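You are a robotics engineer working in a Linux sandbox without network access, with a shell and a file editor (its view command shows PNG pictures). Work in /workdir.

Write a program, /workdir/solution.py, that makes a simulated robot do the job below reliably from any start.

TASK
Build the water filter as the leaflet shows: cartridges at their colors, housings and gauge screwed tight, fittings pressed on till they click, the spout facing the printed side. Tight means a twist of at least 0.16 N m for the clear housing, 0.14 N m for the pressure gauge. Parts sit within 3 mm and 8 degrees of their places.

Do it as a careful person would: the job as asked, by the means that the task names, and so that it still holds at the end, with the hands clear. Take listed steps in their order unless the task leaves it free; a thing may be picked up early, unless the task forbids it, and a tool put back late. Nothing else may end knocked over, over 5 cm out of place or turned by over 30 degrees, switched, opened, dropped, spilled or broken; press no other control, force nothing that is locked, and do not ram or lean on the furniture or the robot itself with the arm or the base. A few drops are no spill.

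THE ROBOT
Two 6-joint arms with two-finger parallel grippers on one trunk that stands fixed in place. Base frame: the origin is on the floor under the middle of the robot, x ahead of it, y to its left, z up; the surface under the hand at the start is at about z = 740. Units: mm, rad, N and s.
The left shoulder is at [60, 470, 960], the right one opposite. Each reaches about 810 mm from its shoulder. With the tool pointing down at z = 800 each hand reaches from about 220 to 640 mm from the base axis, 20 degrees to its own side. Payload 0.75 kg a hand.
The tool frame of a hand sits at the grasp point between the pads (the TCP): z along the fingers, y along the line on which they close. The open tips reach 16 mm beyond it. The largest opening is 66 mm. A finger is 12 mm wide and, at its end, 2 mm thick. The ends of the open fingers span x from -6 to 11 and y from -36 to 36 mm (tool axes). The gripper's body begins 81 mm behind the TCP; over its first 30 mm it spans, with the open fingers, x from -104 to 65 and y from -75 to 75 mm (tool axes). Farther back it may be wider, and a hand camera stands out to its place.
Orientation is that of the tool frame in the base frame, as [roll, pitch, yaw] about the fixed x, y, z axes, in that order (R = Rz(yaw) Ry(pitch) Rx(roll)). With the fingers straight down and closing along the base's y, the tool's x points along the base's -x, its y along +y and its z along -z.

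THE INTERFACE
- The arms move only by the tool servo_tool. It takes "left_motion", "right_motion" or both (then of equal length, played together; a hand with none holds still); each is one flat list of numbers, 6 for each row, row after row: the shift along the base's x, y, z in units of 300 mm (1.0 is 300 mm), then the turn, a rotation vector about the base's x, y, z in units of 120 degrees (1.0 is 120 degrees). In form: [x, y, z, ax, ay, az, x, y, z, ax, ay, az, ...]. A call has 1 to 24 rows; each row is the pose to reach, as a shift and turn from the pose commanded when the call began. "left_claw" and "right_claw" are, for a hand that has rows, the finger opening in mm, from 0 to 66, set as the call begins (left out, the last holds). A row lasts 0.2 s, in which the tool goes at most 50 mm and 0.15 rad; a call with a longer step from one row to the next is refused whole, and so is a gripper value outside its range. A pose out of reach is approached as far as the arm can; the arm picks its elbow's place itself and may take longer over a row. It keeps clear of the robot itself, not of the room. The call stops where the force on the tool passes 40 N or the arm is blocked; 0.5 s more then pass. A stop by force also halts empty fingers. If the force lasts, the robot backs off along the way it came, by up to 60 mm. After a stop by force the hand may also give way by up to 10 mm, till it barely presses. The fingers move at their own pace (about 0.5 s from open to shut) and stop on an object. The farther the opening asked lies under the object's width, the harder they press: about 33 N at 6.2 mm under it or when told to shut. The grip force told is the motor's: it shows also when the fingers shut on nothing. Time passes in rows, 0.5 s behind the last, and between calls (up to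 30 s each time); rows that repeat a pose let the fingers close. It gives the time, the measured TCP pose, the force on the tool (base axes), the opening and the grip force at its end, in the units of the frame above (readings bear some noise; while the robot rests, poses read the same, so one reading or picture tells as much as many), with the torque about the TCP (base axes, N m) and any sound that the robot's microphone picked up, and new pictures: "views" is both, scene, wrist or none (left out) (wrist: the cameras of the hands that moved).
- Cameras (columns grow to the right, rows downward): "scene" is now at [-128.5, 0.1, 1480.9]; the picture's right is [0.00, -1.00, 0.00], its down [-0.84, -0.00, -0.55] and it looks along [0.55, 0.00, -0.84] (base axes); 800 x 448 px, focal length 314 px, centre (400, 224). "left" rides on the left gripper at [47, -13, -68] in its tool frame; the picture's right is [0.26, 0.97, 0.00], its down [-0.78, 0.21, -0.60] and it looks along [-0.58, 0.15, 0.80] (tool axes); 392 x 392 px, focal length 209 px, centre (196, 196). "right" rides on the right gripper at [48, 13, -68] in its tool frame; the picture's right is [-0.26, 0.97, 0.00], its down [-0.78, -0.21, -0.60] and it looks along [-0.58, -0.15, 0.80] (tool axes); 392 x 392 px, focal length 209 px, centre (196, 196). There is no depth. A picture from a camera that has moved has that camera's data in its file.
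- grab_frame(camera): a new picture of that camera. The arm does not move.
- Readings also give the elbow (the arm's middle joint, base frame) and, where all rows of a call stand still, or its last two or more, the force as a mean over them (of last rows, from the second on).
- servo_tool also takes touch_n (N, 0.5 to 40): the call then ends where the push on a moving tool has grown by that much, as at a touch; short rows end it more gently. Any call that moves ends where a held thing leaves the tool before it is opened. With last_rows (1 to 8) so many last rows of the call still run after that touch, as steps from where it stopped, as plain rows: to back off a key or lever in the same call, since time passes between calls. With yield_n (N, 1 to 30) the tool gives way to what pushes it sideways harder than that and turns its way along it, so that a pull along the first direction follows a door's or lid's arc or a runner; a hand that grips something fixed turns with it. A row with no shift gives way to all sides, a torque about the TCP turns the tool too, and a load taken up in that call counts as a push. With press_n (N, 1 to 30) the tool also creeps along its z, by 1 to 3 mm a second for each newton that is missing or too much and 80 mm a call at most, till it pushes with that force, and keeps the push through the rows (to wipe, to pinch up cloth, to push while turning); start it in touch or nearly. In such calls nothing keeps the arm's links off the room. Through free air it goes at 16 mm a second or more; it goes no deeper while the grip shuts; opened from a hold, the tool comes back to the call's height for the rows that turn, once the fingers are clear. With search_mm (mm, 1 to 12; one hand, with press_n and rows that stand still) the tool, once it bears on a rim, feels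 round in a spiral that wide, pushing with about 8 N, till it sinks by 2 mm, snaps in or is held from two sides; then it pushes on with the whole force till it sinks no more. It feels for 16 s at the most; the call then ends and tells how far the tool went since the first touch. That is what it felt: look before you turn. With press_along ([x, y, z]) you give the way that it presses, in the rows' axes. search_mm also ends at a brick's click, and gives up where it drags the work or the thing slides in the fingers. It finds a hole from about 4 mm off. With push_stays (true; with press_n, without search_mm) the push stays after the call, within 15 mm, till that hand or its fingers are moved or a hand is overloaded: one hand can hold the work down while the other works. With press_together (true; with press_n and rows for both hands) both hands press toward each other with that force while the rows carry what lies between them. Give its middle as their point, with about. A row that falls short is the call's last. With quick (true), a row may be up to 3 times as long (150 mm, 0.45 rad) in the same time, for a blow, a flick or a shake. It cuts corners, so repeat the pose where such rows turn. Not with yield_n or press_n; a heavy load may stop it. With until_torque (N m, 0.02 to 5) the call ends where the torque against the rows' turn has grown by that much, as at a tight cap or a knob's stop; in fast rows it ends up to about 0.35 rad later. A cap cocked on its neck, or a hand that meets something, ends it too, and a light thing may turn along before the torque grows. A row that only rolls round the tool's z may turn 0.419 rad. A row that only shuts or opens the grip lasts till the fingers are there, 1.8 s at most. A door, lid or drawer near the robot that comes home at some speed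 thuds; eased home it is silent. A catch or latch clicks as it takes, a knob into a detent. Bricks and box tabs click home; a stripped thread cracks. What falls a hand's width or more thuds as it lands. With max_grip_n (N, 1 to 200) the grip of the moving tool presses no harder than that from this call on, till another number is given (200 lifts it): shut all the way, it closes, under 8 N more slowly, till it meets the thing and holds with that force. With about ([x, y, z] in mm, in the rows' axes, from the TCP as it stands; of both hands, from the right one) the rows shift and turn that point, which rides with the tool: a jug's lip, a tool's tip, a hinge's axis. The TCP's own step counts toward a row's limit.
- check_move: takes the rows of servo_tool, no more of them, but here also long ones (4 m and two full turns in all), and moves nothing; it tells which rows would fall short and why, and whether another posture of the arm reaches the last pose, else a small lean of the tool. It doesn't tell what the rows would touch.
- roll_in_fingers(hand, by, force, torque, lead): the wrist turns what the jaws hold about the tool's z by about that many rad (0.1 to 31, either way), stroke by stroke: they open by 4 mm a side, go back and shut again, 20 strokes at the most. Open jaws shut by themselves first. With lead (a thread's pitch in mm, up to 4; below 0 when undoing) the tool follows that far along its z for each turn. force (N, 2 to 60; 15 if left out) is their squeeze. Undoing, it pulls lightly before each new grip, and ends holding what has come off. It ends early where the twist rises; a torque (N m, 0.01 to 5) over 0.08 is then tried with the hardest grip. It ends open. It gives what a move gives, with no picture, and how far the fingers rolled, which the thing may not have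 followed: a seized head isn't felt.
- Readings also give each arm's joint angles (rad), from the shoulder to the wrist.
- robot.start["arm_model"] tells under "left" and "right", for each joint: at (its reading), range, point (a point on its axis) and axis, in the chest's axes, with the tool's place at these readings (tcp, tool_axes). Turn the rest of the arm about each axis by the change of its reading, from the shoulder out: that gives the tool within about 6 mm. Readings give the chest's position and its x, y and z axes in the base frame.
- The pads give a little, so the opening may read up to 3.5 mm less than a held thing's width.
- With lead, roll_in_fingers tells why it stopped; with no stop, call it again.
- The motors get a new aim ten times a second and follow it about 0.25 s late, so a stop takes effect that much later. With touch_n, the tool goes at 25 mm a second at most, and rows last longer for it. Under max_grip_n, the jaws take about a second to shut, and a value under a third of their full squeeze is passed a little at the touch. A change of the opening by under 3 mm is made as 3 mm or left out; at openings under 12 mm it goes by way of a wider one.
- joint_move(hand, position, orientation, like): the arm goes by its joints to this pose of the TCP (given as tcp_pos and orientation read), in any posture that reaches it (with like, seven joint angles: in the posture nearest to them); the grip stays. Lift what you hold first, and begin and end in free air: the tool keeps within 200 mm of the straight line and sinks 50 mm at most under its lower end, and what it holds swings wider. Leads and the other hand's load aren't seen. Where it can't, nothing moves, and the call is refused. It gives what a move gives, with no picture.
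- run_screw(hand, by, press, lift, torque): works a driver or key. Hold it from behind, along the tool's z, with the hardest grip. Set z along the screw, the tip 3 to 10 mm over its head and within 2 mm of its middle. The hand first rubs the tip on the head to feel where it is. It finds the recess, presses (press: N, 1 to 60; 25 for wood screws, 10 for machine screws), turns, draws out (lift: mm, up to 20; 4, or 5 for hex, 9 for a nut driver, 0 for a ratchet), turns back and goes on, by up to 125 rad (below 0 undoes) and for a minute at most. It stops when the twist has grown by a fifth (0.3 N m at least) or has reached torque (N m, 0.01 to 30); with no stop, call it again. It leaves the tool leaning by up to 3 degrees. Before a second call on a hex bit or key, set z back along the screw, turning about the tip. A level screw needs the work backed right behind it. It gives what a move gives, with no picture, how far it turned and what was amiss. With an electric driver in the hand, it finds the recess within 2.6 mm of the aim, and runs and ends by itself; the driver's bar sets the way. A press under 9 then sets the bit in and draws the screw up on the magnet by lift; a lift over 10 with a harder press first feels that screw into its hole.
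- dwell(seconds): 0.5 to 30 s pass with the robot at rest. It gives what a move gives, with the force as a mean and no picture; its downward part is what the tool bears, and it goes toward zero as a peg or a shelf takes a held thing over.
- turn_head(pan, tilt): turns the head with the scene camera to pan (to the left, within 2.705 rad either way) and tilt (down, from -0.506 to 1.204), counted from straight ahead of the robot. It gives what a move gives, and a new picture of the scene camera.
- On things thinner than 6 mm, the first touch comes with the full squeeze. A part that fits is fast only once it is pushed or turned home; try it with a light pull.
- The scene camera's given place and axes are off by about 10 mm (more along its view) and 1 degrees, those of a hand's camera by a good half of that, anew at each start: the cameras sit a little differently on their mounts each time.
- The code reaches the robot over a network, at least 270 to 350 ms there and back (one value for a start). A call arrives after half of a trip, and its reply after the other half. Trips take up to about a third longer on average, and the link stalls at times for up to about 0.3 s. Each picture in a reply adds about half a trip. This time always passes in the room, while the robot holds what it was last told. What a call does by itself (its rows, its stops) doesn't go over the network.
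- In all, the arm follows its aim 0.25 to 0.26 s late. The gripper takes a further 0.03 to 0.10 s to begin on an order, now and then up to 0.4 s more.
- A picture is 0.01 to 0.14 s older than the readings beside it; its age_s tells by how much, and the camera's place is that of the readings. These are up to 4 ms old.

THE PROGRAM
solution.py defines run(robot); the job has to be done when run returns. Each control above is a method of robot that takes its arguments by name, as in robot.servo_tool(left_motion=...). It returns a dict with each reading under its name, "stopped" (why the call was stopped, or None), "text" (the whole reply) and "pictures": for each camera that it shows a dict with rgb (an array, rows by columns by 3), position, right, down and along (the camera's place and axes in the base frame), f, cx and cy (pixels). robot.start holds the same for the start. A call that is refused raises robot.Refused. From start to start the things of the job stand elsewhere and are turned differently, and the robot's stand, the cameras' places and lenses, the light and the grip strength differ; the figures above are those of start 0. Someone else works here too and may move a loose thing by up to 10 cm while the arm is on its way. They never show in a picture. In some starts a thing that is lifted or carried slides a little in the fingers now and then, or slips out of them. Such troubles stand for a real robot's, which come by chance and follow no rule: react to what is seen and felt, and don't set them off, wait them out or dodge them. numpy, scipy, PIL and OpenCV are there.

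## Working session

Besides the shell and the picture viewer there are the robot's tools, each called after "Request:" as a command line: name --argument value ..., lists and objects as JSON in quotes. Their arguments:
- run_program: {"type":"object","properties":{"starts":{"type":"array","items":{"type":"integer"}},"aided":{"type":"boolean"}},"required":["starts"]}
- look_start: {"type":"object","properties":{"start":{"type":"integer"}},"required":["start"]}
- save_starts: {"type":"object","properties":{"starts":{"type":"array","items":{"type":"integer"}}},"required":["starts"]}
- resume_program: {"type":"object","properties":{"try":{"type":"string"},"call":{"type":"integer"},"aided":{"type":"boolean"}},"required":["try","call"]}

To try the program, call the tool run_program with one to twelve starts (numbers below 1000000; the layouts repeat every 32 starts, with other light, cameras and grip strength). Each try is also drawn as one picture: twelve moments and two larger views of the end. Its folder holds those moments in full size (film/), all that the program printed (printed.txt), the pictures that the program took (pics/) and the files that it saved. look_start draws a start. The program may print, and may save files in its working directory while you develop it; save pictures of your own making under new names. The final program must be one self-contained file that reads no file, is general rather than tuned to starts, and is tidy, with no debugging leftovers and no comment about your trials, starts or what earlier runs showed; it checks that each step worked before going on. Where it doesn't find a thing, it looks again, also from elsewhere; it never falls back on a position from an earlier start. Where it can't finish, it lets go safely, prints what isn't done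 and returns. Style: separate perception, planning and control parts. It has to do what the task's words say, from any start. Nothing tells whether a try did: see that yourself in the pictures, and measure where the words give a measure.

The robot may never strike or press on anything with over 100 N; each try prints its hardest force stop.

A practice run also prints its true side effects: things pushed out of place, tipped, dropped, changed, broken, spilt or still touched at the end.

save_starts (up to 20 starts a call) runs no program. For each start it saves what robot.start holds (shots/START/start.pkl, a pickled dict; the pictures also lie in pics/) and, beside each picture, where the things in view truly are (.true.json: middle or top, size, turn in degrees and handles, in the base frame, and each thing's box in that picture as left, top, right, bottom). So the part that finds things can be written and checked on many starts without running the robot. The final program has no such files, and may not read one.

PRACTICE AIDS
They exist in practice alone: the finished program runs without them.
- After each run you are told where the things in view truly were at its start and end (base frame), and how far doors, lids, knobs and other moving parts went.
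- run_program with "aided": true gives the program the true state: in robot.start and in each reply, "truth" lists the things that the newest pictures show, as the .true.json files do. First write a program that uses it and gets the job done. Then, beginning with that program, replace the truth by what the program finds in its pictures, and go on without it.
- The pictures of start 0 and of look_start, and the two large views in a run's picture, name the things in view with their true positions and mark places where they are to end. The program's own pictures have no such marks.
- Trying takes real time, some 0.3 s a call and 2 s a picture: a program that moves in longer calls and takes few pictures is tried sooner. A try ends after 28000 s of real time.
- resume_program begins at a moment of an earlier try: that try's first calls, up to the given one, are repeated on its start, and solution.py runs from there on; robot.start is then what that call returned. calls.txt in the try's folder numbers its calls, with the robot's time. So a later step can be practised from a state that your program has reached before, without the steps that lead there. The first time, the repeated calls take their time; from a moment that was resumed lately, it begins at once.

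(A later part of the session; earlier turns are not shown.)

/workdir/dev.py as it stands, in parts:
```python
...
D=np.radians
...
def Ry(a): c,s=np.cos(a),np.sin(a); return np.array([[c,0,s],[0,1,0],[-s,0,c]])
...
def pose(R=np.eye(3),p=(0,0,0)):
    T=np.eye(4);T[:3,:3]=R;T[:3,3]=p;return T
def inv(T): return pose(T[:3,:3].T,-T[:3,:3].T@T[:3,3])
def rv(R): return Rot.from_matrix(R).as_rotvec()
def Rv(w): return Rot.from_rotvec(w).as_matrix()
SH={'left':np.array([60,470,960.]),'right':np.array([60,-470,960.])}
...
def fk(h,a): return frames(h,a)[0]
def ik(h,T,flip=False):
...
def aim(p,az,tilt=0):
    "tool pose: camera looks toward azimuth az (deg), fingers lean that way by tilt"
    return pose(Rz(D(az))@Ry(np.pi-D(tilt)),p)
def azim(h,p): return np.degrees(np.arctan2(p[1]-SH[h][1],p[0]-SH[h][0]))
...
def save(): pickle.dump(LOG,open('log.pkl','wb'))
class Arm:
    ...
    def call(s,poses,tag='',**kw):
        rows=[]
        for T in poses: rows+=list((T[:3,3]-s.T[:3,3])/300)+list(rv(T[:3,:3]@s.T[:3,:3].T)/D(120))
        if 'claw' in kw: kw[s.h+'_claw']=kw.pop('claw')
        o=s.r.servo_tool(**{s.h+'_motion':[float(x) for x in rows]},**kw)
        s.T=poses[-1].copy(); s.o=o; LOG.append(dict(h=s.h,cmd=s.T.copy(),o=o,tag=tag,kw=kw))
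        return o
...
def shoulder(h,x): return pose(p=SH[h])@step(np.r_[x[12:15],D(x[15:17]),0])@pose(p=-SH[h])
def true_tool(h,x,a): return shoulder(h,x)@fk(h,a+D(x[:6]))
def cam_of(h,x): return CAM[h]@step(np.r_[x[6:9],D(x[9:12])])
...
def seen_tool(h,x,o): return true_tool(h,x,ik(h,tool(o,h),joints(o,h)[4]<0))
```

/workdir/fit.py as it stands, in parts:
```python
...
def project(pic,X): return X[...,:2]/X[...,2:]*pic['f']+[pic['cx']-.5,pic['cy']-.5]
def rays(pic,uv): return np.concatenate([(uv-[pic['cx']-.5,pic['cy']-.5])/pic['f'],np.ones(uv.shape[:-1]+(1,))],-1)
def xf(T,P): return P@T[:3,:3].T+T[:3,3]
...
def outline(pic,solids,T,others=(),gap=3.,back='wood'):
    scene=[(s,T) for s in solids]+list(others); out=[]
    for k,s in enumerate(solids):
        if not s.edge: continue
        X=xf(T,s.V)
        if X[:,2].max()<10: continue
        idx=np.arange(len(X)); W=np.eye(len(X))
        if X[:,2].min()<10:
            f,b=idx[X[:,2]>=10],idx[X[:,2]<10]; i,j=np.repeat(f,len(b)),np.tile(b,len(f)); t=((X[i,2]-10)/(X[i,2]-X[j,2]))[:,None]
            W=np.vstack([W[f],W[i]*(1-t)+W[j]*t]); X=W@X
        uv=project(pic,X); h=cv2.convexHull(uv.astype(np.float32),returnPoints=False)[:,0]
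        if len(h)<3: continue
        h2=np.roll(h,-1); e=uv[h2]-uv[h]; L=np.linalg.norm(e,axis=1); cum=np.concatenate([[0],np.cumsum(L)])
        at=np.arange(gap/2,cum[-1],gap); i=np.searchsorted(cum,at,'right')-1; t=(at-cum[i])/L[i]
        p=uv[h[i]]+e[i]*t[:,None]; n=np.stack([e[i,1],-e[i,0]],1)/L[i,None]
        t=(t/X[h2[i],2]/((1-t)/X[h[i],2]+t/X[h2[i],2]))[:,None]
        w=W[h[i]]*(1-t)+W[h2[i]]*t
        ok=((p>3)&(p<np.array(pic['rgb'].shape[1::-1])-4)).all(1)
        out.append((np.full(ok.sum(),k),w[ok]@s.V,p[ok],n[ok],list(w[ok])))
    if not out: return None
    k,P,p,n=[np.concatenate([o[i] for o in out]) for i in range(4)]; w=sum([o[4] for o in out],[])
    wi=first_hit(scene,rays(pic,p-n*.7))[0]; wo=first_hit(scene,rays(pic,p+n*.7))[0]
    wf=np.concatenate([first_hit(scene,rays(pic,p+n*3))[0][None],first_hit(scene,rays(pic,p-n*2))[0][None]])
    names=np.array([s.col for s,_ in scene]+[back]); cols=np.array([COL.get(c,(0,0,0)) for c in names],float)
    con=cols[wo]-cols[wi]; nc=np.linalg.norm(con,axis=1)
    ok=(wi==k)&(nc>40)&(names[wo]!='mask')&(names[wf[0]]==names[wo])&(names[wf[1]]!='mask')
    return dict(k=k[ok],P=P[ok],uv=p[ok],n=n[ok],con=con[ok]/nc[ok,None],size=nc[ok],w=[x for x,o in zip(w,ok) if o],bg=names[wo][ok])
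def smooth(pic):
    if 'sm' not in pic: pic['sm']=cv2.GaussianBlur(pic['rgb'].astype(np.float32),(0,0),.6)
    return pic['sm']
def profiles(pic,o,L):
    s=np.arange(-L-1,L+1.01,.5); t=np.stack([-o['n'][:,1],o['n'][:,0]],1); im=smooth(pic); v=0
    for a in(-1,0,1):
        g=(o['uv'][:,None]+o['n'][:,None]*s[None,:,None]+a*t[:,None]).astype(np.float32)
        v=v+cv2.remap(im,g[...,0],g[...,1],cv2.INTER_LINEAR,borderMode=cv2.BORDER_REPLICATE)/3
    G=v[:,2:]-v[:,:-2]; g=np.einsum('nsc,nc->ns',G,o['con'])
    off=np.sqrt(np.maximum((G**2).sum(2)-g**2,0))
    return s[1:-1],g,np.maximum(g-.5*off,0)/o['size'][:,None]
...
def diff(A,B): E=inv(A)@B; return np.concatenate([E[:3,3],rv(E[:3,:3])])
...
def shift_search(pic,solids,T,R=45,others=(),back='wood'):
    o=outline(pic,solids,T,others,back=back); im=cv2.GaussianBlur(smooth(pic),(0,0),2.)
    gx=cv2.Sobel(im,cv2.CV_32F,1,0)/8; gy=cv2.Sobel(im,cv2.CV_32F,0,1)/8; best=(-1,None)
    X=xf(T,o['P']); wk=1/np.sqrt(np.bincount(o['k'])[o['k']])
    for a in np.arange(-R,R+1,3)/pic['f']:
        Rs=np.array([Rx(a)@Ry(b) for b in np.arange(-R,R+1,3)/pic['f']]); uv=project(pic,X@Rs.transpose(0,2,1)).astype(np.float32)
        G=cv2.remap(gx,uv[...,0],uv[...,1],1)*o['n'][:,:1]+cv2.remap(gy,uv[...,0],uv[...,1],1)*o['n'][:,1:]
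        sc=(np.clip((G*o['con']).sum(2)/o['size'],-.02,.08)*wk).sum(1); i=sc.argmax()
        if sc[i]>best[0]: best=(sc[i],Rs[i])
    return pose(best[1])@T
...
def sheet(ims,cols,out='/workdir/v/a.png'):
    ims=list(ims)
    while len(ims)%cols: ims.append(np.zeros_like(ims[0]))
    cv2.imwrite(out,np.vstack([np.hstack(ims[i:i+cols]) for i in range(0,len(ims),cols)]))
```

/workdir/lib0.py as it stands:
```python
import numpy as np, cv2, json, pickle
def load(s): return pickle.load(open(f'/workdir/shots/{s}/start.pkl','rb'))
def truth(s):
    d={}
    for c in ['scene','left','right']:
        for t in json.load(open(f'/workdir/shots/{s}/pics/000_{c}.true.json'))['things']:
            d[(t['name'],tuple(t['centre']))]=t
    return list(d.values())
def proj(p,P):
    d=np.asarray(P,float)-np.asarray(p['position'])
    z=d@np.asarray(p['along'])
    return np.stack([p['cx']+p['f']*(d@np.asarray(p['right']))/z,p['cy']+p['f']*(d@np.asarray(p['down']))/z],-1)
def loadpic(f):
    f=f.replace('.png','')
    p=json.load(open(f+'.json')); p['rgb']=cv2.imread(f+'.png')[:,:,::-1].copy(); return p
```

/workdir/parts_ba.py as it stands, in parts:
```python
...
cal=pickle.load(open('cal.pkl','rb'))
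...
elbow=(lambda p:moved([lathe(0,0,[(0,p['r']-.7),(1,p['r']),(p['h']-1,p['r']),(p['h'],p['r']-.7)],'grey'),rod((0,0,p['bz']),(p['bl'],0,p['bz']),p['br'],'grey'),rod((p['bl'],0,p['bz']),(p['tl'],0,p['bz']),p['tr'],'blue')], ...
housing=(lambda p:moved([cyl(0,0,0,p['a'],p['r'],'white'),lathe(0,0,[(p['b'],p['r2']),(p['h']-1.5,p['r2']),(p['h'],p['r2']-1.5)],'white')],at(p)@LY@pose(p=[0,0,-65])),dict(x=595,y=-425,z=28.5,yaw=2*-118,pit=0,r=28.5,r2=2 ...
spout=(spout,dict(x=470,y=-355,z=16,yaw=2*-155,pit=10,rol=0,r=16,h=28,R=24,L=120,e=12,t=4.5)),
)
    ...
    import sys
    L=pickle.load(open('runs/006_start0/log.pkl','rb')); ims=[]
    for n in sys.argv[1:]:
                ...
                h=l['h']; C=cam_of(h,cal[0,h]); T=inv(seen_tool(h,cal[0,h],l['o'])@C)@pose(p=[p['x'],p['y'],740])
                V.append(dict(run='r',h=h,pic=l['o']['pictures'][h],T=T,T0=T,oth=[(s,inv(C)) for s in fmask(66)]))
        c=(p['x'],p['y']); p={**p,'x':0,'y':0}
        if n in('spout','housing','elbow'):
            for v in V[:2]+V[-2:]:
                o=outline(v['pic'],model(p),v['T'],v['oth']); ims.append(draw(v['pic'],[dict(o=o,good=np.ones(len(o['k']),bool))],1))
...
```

View /workdir/v/a.png

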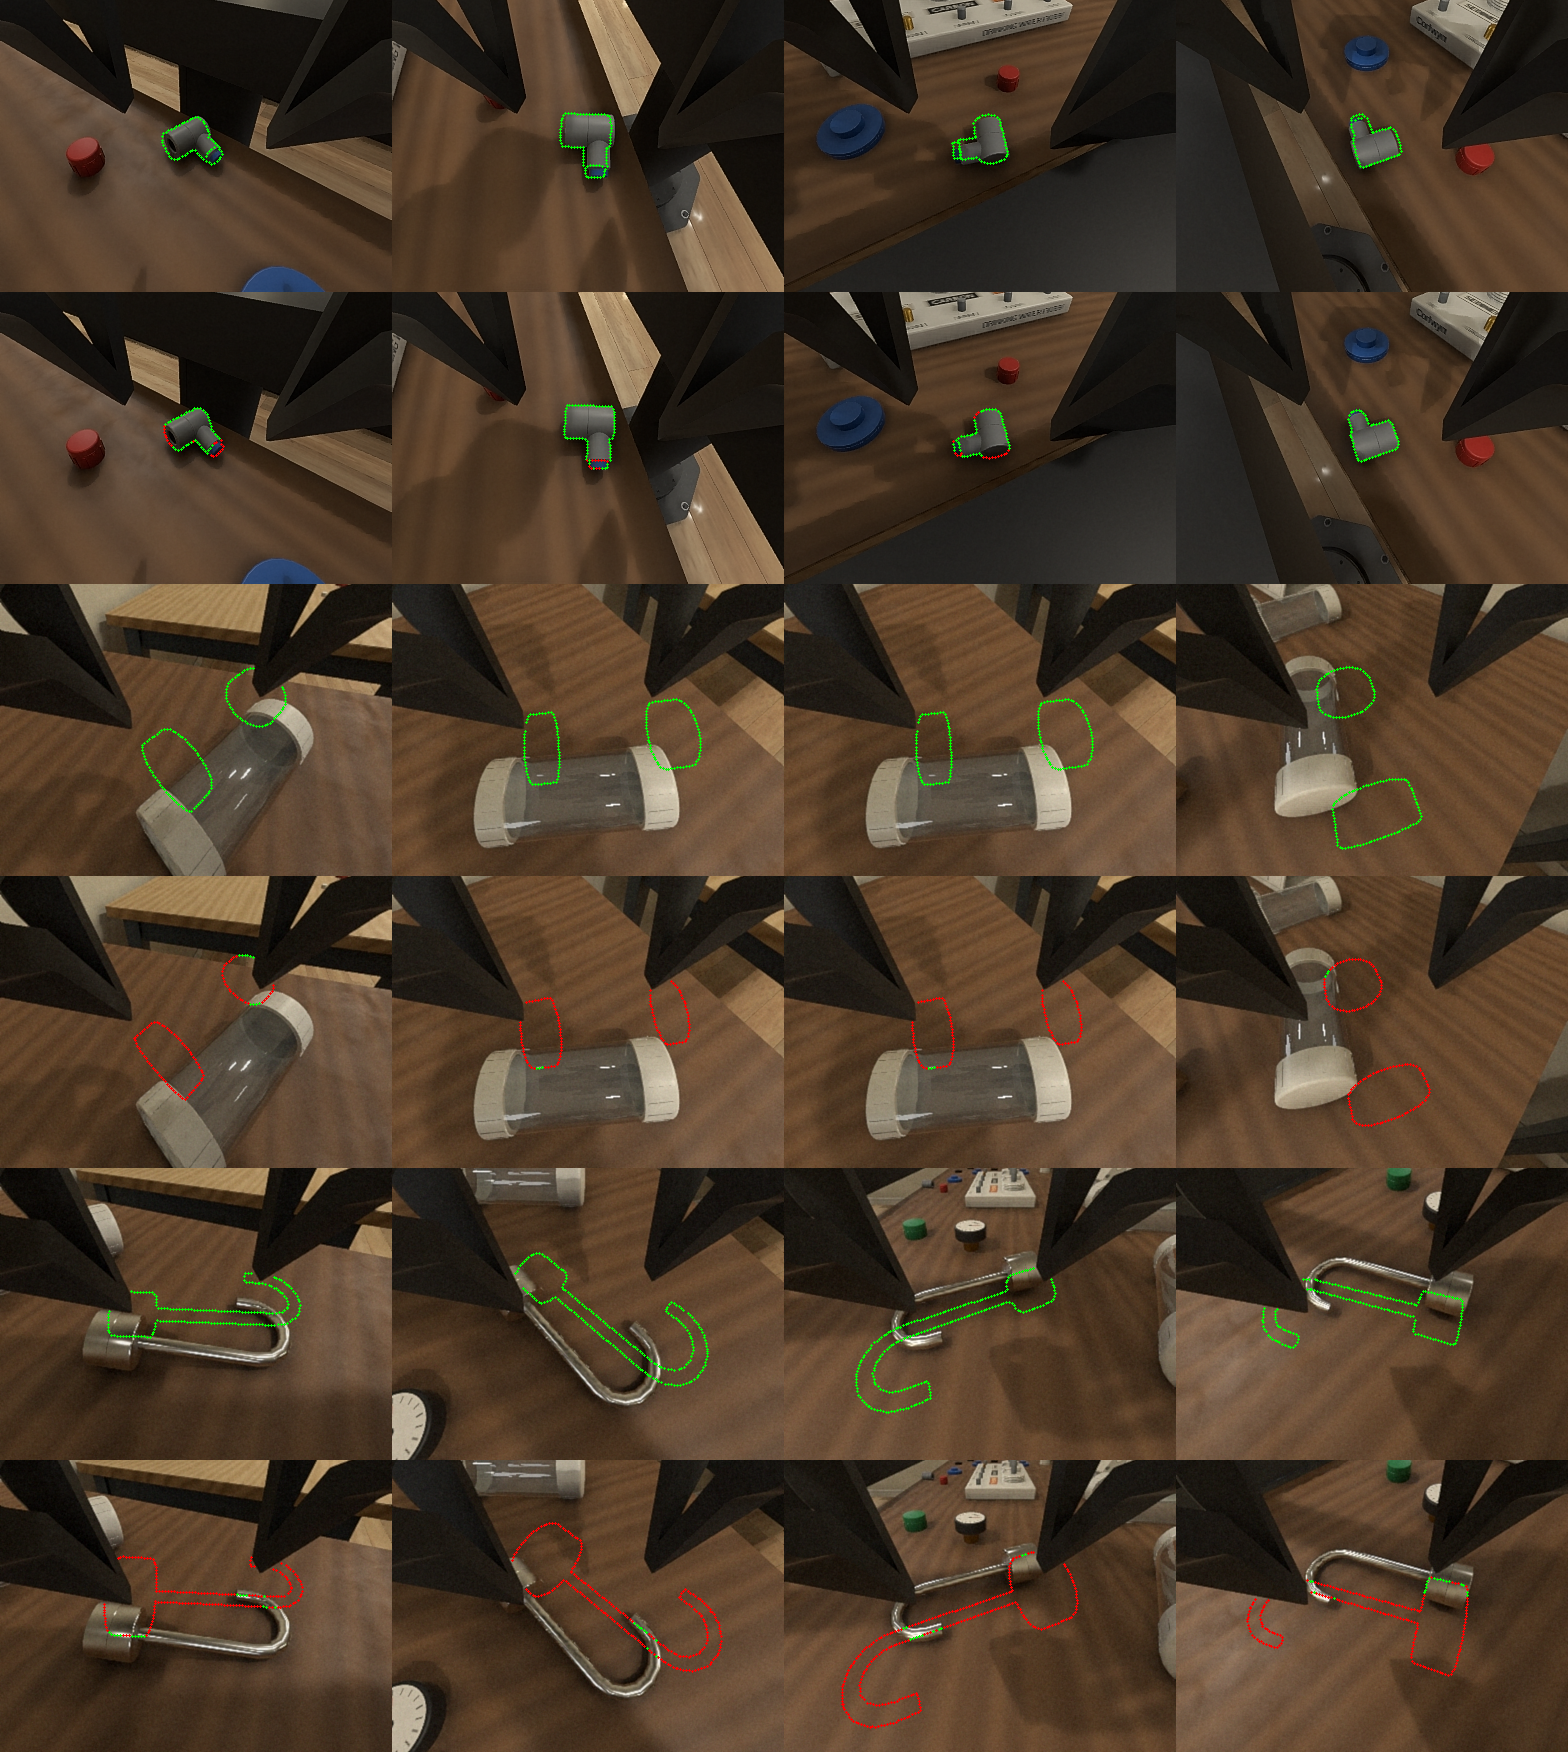

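```bash
cd /workdir; python3 - <<'E'
s=open('fit.py').read()
a=s.index('def profiles'); b=s.index('def jac')
s=s[:a]+'''def tone(rgb):
    v=np.log(np.asarray(rgb,np.float32)+12); return v-.6*v.mean(-1,keepdims=True)
def measure(pic,o,L):
    s=np.arange(-L-2,L+2.01,.5); t=np.stack([-o['n'][:,1],o['n'][:,0]],1); im=smooth(pic); v=0
    for a in(-1,0,1):
        g=(o['uv'][:,None]+o['n'][:,None]*s[None,:,None]+a*t[:,None]).astype(np.float32)
        v=v+cv2.remap(im,g[...,0],g[...,1],cv2.INTER_LINEAR,borderMode=cv2.BORDER_REPLICATE)/3
    u=tone(v); G=u[:,4:]-u[:,:-4]; s=s[2:-2]
    g=np.einsum('nsc,nc->ns',G,o['con']); q=(g-.5*np.sqrt(np.maximum((G**2).sum(2)-g**2,0)))/o['size'][:,None]
    peak=(g[:,1:-1]>=g[:,2:])&(g[:,1:-1]>g[:,:-2])
    sc=np.where(peak,np.clip(q[:,1:-1],0,.5)*np.exp(-.5*(s[1:-1]/(.8*L))**2),0)
    j=sc.argmax(1)+1; i=np.arange(len(j))
    c=v[i,j+5]-v[i,j-1]; k=j[:,None]+np.arange(-1,6); prof=np.einsum('nsc,nc->ns',v[i[:,None],k],c)
    w=np.maximum(np.diff(prof,axis=1),0)**2+1e-6; d=s[j]+(w*np.arange(-1.25,1.3,.5)).sum(1)/w.sum(1)
    return d,np.clip((q[i,j]*(sc[i,j-1]>0)-.06)/.2,0,1)
'''+s[b:]
s=s.replace("con=cols[wo]-cols[wi]; nc=np.linalg.norm(con,axis=1)","con=tone(cols[wo])-tone(cols[wi]); nc=np.linalg.norm(con,axis=1)").replace("(nc>40)","(nc>.15)")
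s=s.replace("im=cv2.GaussianBlur(smooth(pic),(0,0),2.)","im=tone(cv2.GaussianBlur(smooth(pic),(0,0),2.))")
open('fit.py','w').write(s)
from parts_ba import *
L=pickle.load(open('runs/006_start0/log.pkl','rb'))
def back(l,u,v,z):
    h=l['h']; W=seen_tool(h,cal[0,h],l['o'])@cam_of(h,cal[0,h]); d=W[:3,:3]@rays(l['o']['pictures'][h],np.array([391.-u,391.-v])); return W[:3,3]+d*(z-W[2,3])/d[2]
l=[l for l in L if l['tag']=='housing'][1]; a,b=back(l,100,222,775),back(l,263,207,775); print(a,b,(a+b)/2,np.degrees(np.arctan2(*(b-a)[1::-1])))
l=[l for l in L if l['tag']=='spout'][0]; a,b=back(l,87,270,756),back(l,262,291,745); print(a,b,np.degrees(np.arctan2(*(b-a)[1::-1])))
E
```

```text
[ 679.16 -353.24  775.  ] [ 605.46 -488.37  775.  ] [ 642.31 -420.8   775.  ] -118.60910926284171
[ 472.8  -330.54  756.  ] [ 363.93 -369.77  745.  ] -160.1856444229759
```

```bash
cd /workdir; sed -i "s/x=595,y=-425,z=28.5/x=642,y=-421,z=28.5/; s/x=470,y=-355,z=16,yaw=2\*-155/x=473,y=-331,z=16,yaw=2*-160/; s/L=120,e=12/L=112,e=12/" parts_ba.py; sed -i "s/for v in V\[:2\]+V\[-2:\]:/for v in []:/" parts_ba.py; python3 parts_ba.py seal cap white red green gauge elbow housing spout; python3 - <<'E'
from parts_ba import *
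# platform edge
for v in pickle.load(open('views.pkl','rb'))[:0]: pass
import lib0
st=lib0.load(0); 
L=pickle.load(open('runs/006_start0/log.pkl','rb'))
ims=[]
for l in [l for l in L if l['tag']=='grip'][:1]+[l for l in L if l['tag']=='elbow'][0:3:2]+[l for l in L if l['tag']=='red'][:1]:
    h='right' if l['tag']=='grip' else l['h']; pic=l['o']['pictures'][h]; T=inv(seen_tool(h,cal[0,h],l['o'])@cam_of(h,cal[0,h]))
    im=(255*(pic['rgb'][:,:,::-1]/255.)**.6).astype(np.uint8).copy()
    for x,z,c in((150,830,(0,0,255)),(150,780,(0,255,0)),(170,830,(255,0,0))):
        X=xf(T,np.array([[x,y,z] for y in range(-700,700,10)],float)); X=X[X[:,2]>10]
        for u in project(pic,X): cv2.circle(im,tuple(u.astype(int).clip(-999,999).tolist()),1,c,-1)
    ims.append(im[::-1,::-1])
sheet(ims,4,'v/b.png')
E
```

```text
seal (408, 413) {'x': 1.8, 'y': -0.16, 'r': 15.03, 'h': 9.79} [1.0, 1.0, 1.0, 1.0, 1.0, 1.0]
cap (351, 335) {'x': 1.03, 'y': 0.49, 'r': 23.47, 'h': 9.89} [0.98, 0.99, 0.98, 1.0, 1.0, 0.96]
white (601, 367) {'x': 1.05, 'y': -0.6, 'r': 19.79, 'h': 91.18, 'hr': 6.31} [0.89, 0.86, 0.8, 0.86, 0.87, 0.85]
red (288, 48) {'x': -0.02, 'y': 0.54, 'r': 10.05, 'h': 19.01} [0.97, 0.97, 1.0, 0.94, 1.0]
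green (309, -224) {'x': -0.06, 'y': -0.86, 'r': 15.77, 'h': 22.2} [0.94, 1.0, 0.98, 0.94, 0.94, 0.92]
gauge (396, -260) {'x': -0.52, 'y': -0.82, 'r': 19.73, 'h0': 18.0, 'h': 32.52, 'hr': 17.82} [0.78, 0.95, 0.88, 0.83, 0.74, 0.82]
elbow (235, 94) {'x': -2.26, 'y': 0.08, 'z': 10.28, 'yaw': 329.78, 'pit': 3.86, 'rol': 14.92, 'r': 10.61, 'h': 29.89, 'bz': 20.97, 'bl': 24.09, 'br': 7.01, 'tl': 27.68, 'tr': 5.43} [0.59, 0.96, 0.84, 1.0]
housing (642, -421) {'x': 4.87, 'y': -3.33, 'z': 28.99, 'yaw': -237.29, 'pit': 5.02, 'r': 28.96, 'r2': 37.69, 'a': 20.11, 'b': 106.58, 'h': 125.41} [0.05, 0.0, 0.02]
spout (473, -331) {'x': -7.77, 'y': -2.3, 'z': 21.24, 'yaw': -321.83, 'pit': 12.99, 'rol': -2.9, 'r': 15.23, 'h': 21.61, 'R': 24.02, 'L': 103.53, 'e': 9.06, 't': 3.39} [0.7, 0.77, 0.79, 0.86, 0.85, 0.73]
```

View /workdir/v/a.png

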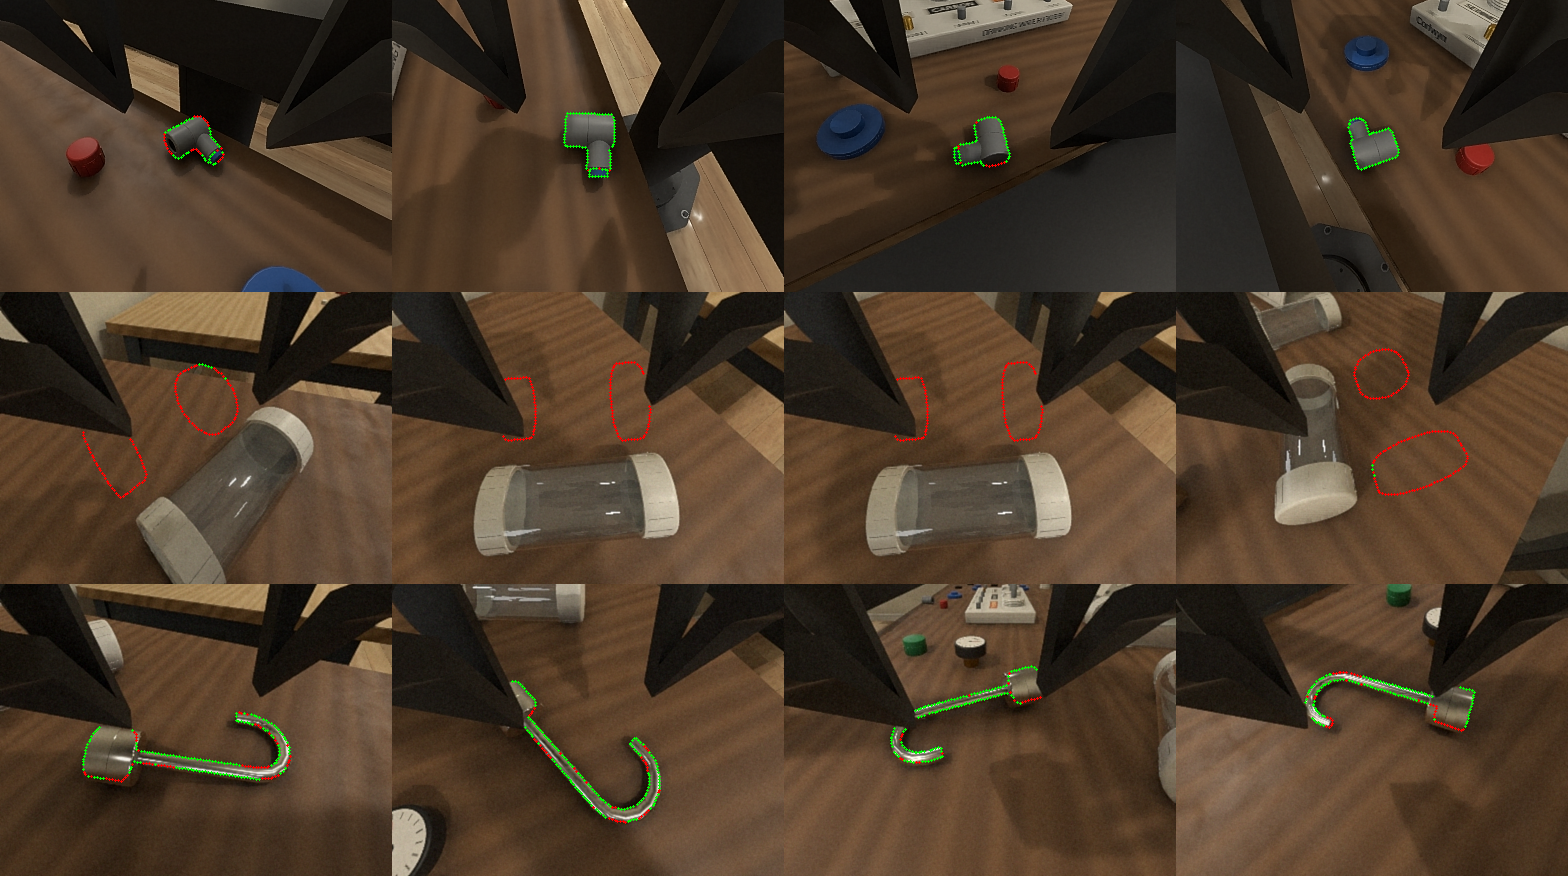

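View /workdir/v/b.png

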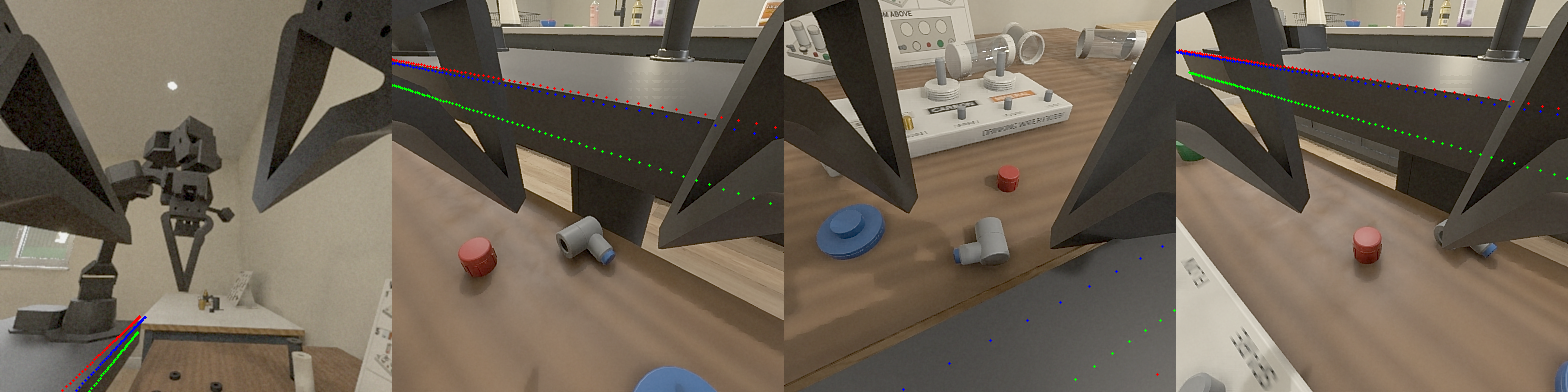

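```bash
cd /workdir; python3 - <<'E'
from parts_ba import *
L=pickle.load(open('runs/006_start0/log.pkl','rb'))
def back(l,u,v,z):
    h=l['h']; W=seen_tool(h,cal[0,h],l['o'])@cam_of(h,cal[0,h]); d=W[:3,:3]@rays(l['o']['pictures'][h],np.array([391.-u,391.-v])); return W[:3,3]+d*(z-W[2,3])/d[2]
l=[l for l in L if l['tag']=='housing'][1]; a,b=back(l,100,319,775),back(l,263,307,775); print(a,b,(a+b)/2,np.degrees(np.arctan2(*(b-a)[1::-1])))
e=[l for l in L if l['tag']=='elbow']
for z in(820,833,845): print(z,back(e[2],58,390,z),back(e[2],270,247,z),back(e[0],130,88,z),back(e[0],300,122,z))
print([back(e[0],200,180,z) for z in (750,760,770)])
E
```

```text
[ 604.14 -325.77  775.  ] [ 543.61 -428.81  775.  ] [ 573.88 -377.29  775.  ] -120.43289012277747
820 [176.51 165.41 820.  ] [186.55  95.36 820.  ] [136.94 -64.36 820.  ] [138.65 132.31 820.  ]
833 [174.17 159.83 833.  ] [182.3  103.12 833.  ] [182.55  -7.89 833.  ] [183.83 139.24 833.  ]
845 [172.01 154.67 845.  ] [178.38 110.29 845.  ] [224.64  44.24 845.  ] [225.53 145.63 845.  ]
[array([162.83,  57.99, 750.  ]), array([175.59,  66.36, 760.  ]), array([188.35,  74.73, 770.  ])]
```

```bash
cd /workdir; sed -i "s/x=642,y=-421,z=28.5,yaw=2\*-118/x=574,y=-377,z=28.5,yaw=2*-120/" parts_ba.py; python3 parts_ba.py housing
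cat > ctl.py <<'E'
from dev import *
cal=pickle.load(open('/workdir/cal.pkl','rb'))
class Fine(Arm):
    def __init__(s,robot,h,x):
        super().__init__(robot,h); s.x=x; s.T[:3,:3]=Ry(np.pi)
        s.mid=D([0,-.3,-.3,0,0,0]); s.half=D([.28,1.2,.85,.25,.35,.25]); s.edge=np.array([s.mid-s.half,s.mid+s.half]); s.c=ik(h,s.T); s.q=ik(h,tool(s.o,h))
    def goal(s,T): return ik(s.h,inv(shoulder(s.h,s.x))@T)-D(s.x[:6])
    def tool(s): return true_tool(s.h,s.x,s.q)
    def send(s,cs,learn=True,**kw):
        "cs: list of joint commands"
        P=[];c0=s.c;A=s.T
        for c in cs:
            n=1
            while True:
                Q=[fk(s.h,c0+(c-c0)*i/n) for i in range(n+1)]
                if all(np.linalg.norm(a[:3,3]-b[:3,3])<45 and np.linalg.norm(rv(a[:3,:3]@b[:3,:3].T))<0.14 for a,b in zip(Q,Q[1:])): break
                n+=1
            P+=Q[1:];c0=c
        while len(P)>24: s.call(P[:16]);P=P[16:]
        o=s.call(P,**kw); q=ik(s.h,tool(o,s.h)); s.c=cs[-1]; dq=q-s.q; s.q=q; e=s.c-q
        s.moved=dq
        for k in o:
            if k in('sound','sounds','heard') or k not in s.r.start and 'joints allow' not in k and 'mean' not in k: print('   >>',k,o[k])
        if o['stopped']: print('STOP',o['stopped'])
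        return o
    def move(s,T,**kw):
        g=s.goal(T); d=g-s.q; c=g+s.mid+s.half*np.clip(d/D(1),-1,1)
        return s.send([c,c],**kw)
    def err(s,T,pt=(0,0,0)):
        A=s.tool(); return (A@[*pt,1]-T@[*pt,1])[:3],np.degrees(rv(A[:3,:3]@T[:3,:3].T))
    def settle(s,T,tol=.5,n=8,verbose=False):
        g=s.goal(T); lever=np.array([500,500,350,200,200,100])
        for i in range(n):
            ep,er=s.err(T)
            if verbose: print('   settle',i,ep,er,np.degrees(g-s.q),np.degrees(s.c-s.q))
            if np.linalg.norm(ep)<tol and np.linalg.norm(er)<tol: break
            d=g-s.q; e=s.c-s.q; sg=np.sign(d); need=np.abs(d)*lever>tol*.35
            at_edge=(e-s.mid)*sg>.6*s.half
            c=np.where(at_edge,s.c+.85*d,s.q+s.mid+sg*.7*s.half+.6*d)
            c=np.where(need,c,s.q+s.mid+np.clip(e-s.mid,-.5*s.half,.5*s.half))
            s.send([c])
        return i
    def line(s,T,stepmm=4,hold=1,**kw):
        A=s.tool(); n=max(1,int(np.ceil(np.linalg.norm(T[:3,3]-A[:3,3])/stepmm))); w=rv(T[:3,:3]@A[:3,:3].T)
        G=[s.q]+[s.goal(pose(Rv(w*i/n)@A[:3,:3],A[:3,3]+(T[:3,3]-A[:3,3])*i/n)) for i in range(1,n+1)]
        cs=[b+s.mid+s.half*np.clip((b-a)*n/D(.3),-1,1) for a,b in zip(G,G[1:])]
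        return s.send(cs+[cs[-1]]*hold,**kw)
    def claw(s,w,n=4,**kw): 
        c=s.q+s.mid+np.clip(s.c-s.q-s.mid,-.4*s.half,.4*s.half); return s.send([c]*n,claw=w,**kw)
    def say(s,t=''):
        o=s.o;h=s.h; print(t,'tcp',s.tool()[:3,3],'c-q',np.degrees(s.c-s.q),'F',o[h+'_ft_force'],'M',o[h+'_wrist_torque'],'w',o[h+'_gripper_width'],o[h+'_grasp_force'],o['clock'])
def up(T,dz): return pose(p=[0,0,dz])@T
def grip_pose(p,az,tilt=0,pad=(3.6,0,11)): return aim(p,az,tilt)@pose(p=-np.array(pad))
def thing(o,name,near=None):
    L=[t for t in o['truth'] if t['name']==name]
    if near is not None: L.sort(key=lambda t:np.linalg.norm(np.array(t['centre'][:2])-near[:2]))
    return {k:L[0][k] for k in('centre','yaw','tilt')} if L else None
E
cat > solution.py <<'E'
import sys; sys.path.insert(0,'/workdir')
from ctl import *
def run(robot):
    t0=time.time()
    A={h:Fine(robot,h,cal[0,h]) for h in SH}; L,R=A['left'],A['right']
    for h in A: A[h].move(aim([330,SH[h][1],1100],0))
    for p,t in(([380,-200,850],0),([400,-50,880],0),([500,-50,880],30),([300,-350,830],0)):
        T=aim(p,azim('right',p),t); R.move(T); R.settle(T,verbose=True)
    # stiffness: press on the table
    p=[330,-120,760]; T=aim(p,azim('right',p)); R.move(up(T,60),claw=0); R.line(up(T,5)); R.settle(up(T,5)); R.line(up(T,-2),2); R.say('pre')
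    for i in range(14):
        c=ik('right',up(R.T,-5)); R.send([c,c]); R.say('press %d'%i)
    R.move(up(T,100),claw=66); R.move(aim([330,-470,1100],0))
    # drag the base by the sediment post
    p=np.array([460,145,795.]); T=grip_pose(p,azim('left',p)); L.move(up(T,90)); L.line(up(T,30),10,claw=30); L.settle(up(T,30)); L.line(T); L.say('at post'); print(L.err(T))
    L.claw(0,views='both'); L.say('gripped')
    for i in range(1,7):
        o=L.line(pose(p=[-10*i,0,0])@T,views='wrist' if i==6 else None or 'none'); L.say('drag'); print(thing(o,'filter base'))
    for i in range(1,5):
        o=L.line(pose(p=[-60,0,5*i])@T); L.say('lift'); print(thing(o,'filter base'))
    o=L.line(pose(p=[-60,0,0])@T); L.claw(40); o=L.line(pose(p=[-60,0,100])@T,20,views='both'); print(thing(o,'filter base'))
    save(); print(time.time()-t0)
E
```

```text
housing (574, -377) {'x': 2.38, 'y': -5.21, 'z': 28.91, 'yaw': -238.23, 'pit': 0.58, 'r': 28.66, 'r2': 28.66, 'a': 17.75, 'b': 107.62, 'h': 130.79} [0.79, 0.74, 0.89]
```

Request:
run_program --starts '[0]' --aided true

```text
start 0: the program ran to its end; ended at 140 s after 90 calls; force stops 3, the hardest at 53 N; side effects: none; picture: runs/007_start0/film.png
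truly, at the start (base frame, mm): filter base middle [432.0, 57.0, 775.0], turned -90.0 degrees; rubber seal middle [306.0, 459.0, 744.0], turned -147.0 degrees; white cartridge middle [601.0, 367.0, 785.0], turned 104.0 degrees; blue centering cap middle [289.0, 189.0, 748.0], turned -48.0 degrees; rubber seal middle [408.0, 413.0, 744.0], turned 44.0 degrees; black cartridge middle [635.0, 476.0, 785.0], turned 85.0 degrees; blue centering cap middle [351.0, 335.0, 748.0], turned -115.0 degrees; rubber seal middle [271.0, 365.0, 744.0], turned 120.0 degrees; orange cartridge middle [609.0, 170.0, 785.0], turned -153.0 degrees; blue centering cap middle [513.0, 328.0, 748.0], turned 21.0 degrees; inlet elbow middle [235.0, 102.0, 749.0], turned -106.0 degrees; red port cap middle [288.0, 48.0, 749.0], turned -126.0 degrees; green flow knob middle [309.0, -224.0, 751.0], turned -172.0 degrees; pressure gauge middle [396.0, -260.0, 756.0], turned 146.0 degrees; clear housing middle [599.0, -63.0, 768.0], turned 103.0 degrees; clear housing middle [666.0, -195.0, 768.0], turned -10.0 degrees
truly, at the end (base frame, mm): filter base middle [397.0, 59.0, 775.0], turned -76.0 degrees; rubber seal middle [306.0, 459.0, 744.0], turned -147.0 degrees; white cartridge middle [601.0, 367.0, 785.0], turned 104.0 degrees; blue centering cap middle [272.0, 183.0, 748.0], turned -50.0 degrees; rubber seal middle [408.0, 413.0, 744.0], turned 44.0 degrees; black cartridge middle [635.0, 476.0, 785.0], turned 85.0 degrees; blue centering cap middle [351.0, 335.0, 748.0], turned -115.0 degrees; rubber seal middle [271.0, 365.0, 744.0], turned 120.0 degrees; orange cartridge middle [609.0, 170.0, 785.0], turned -153.0 degrees; blue centering cap middle [513.0, 328.0, 748.0], turned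 21.0 degrees; inlet elbow middle [235.0, 102.0, 749.0], turned -106.0 degrees; red port cap middle [288.0, 48.0, 749.0], turned -126.0 degrees; green flow knob middle [309.0, -224.0, 751.0], turned -172.0 degrees; pressure gauge middle [396.0, -260.0, 756.0], turned 146.0 degrees; clear housing middle [599.0, -63.0, 768.0], turned 103.0 degrees; clear housing middle [666.0, -195.0, 768.0], turned -10.0 degrees
.32 148.1  797.31] c-q [-0.8  -2.38  0.39  0.3  -0.24  0.13] F [19.6, -14.4, -8.1] M [0.14, 0.06, 0.11] w 11.6 32.7 113.4
{'centre': [428.0, 59.0, 775.0], 'yaw': -88.0, 'tilt': 0}
   >> stops so far 3, the hardest at 53 N
drag tcp [445.93 150.66 797.32] c-q [-1.21 -2.43  0.46  0.09 -0.22 -0.05] F [20.8, -13.4, -8.5] M [0.26, -0.02, 0.09] w 11.6 32.5 115.3
{'centre': [424.0, 61.0, 775.0], 'yaw': -87.0, 'tilt': 0}
   >> stops so far 3, the hardest at 53 N
drag tcp [437.23 153.2  797.24] c-q [-1.38 -2.45  0.46 -0.34 -0.41  0.07] F [20.5, -10.3, -8.3] M [-0.07, 0.04, 0.15] w 11.6 32.6 117.4
{'centre': [419.0, 62.0, 775.0], 'yaw': -85.0, 'tilt': 0}
   >> stops so far 3, the hardest at 53 N
drag tcp [428.75 154.65 796.98] c-q [-1.73 -2.45  0.37 -0.39 -0.23 -0.1 ] F [19.3, -8.0, -7.8] M [0.01, -0.07, 0.12] w 11.6 32.6 119.6
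{'centre': [413.0, 63.0, 775.0], 'yaw': -83.0, 'tilt': 0}
   >> stops so far 3, the hardest at 53 N
drag tcp [417.97 156.35 797.34] c-q [-1.84 -2.33  0.18 -0.22 -0.53 -0.42] F [19.5, -8.3, -9.2] M [0.26, 0.19, 0.14] w 11.6 32.9 121.9
{'centre': [407.0, 64.0, 775.0], 'yaw': -80.0, 'tilt': 0}
   >> stops so far 3, the hardest at 53 N
drag tcp [408.26 156.17 797.11] c-q [-1.79 -2.46  0.35 -0.42 -0.68 -0.09] F [16.3, -4.0, -10.7] M [-0.23, -0.19, 0.04] w 11.6 33.1 124.1
{'centre': [401.0, 63.0, 775.0], 'yaw': -78.0, 'tilt': 0}
   >> stops so far 3, the hardest at 53 N
lift tcp [403.41 151.04 800.69] c-q [-1.09 -2.99 -0.67 -0.18 -0.84  0.02] F [-4.0, 8.7, -14.5] M [0.05, -0.2, -0.01] w 11.6 32.9 126.6
{'centre': [398.0, 59.0, 777.0], 'yaw': -77.0, 'tilt': 1}
   >> stops so far 3, the hardest at 53 N
lift tcp [398.91 152.09 798.06] c-q [-0.91 -3.38 -0.18  0.42 -0.59 -0.32] F [3.5, -1.1, -16.0] M [0.0, -0.27, -0.02] w 11.6 33.0 128.8
{'centre': [395.0, 59.0, 775.0], 'yaw': -76.0, 'tilt': 0}
   >> stops so far 3, the hardest at 53 N
lift tcp [400.49 150.95 803.3 ] c-q [-0.83 -3.84 -0.76  0.3  -0.7  -0.65] F [1.2, 0.6, -19.0] M [0.1, -0.22, 0.05] w 11.6 32.9 131.2
{'centre': [396.0, 58.0, 779.0], 'yaw': -76.0, 'tilt': 1}
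   >> stops so far 3, the hardest at 53 N
lift tcp [398.09 151.42 802.49] c-q [-0.76 -4.23 -0.36  0.33 -0.71 -0.74] F [10.8, -9.5, -20.6] M [0.23, -0.09, -0.02] w 11.6 32.9 133.7
{'centre': [394.0, 59.0, 778.0], 'yaw': -75.0, 'tilt': 1}
   >> stops so far 3, the hardest at 53 N
   >> stops so far 3, the hardest at 53 N
   >> stops so far 3, the hardest at 53 N
{'centre': [397.0, 59.0, 775.0], 'yaw': -76.0, 'tilt': 0}
89.71120309829712
```

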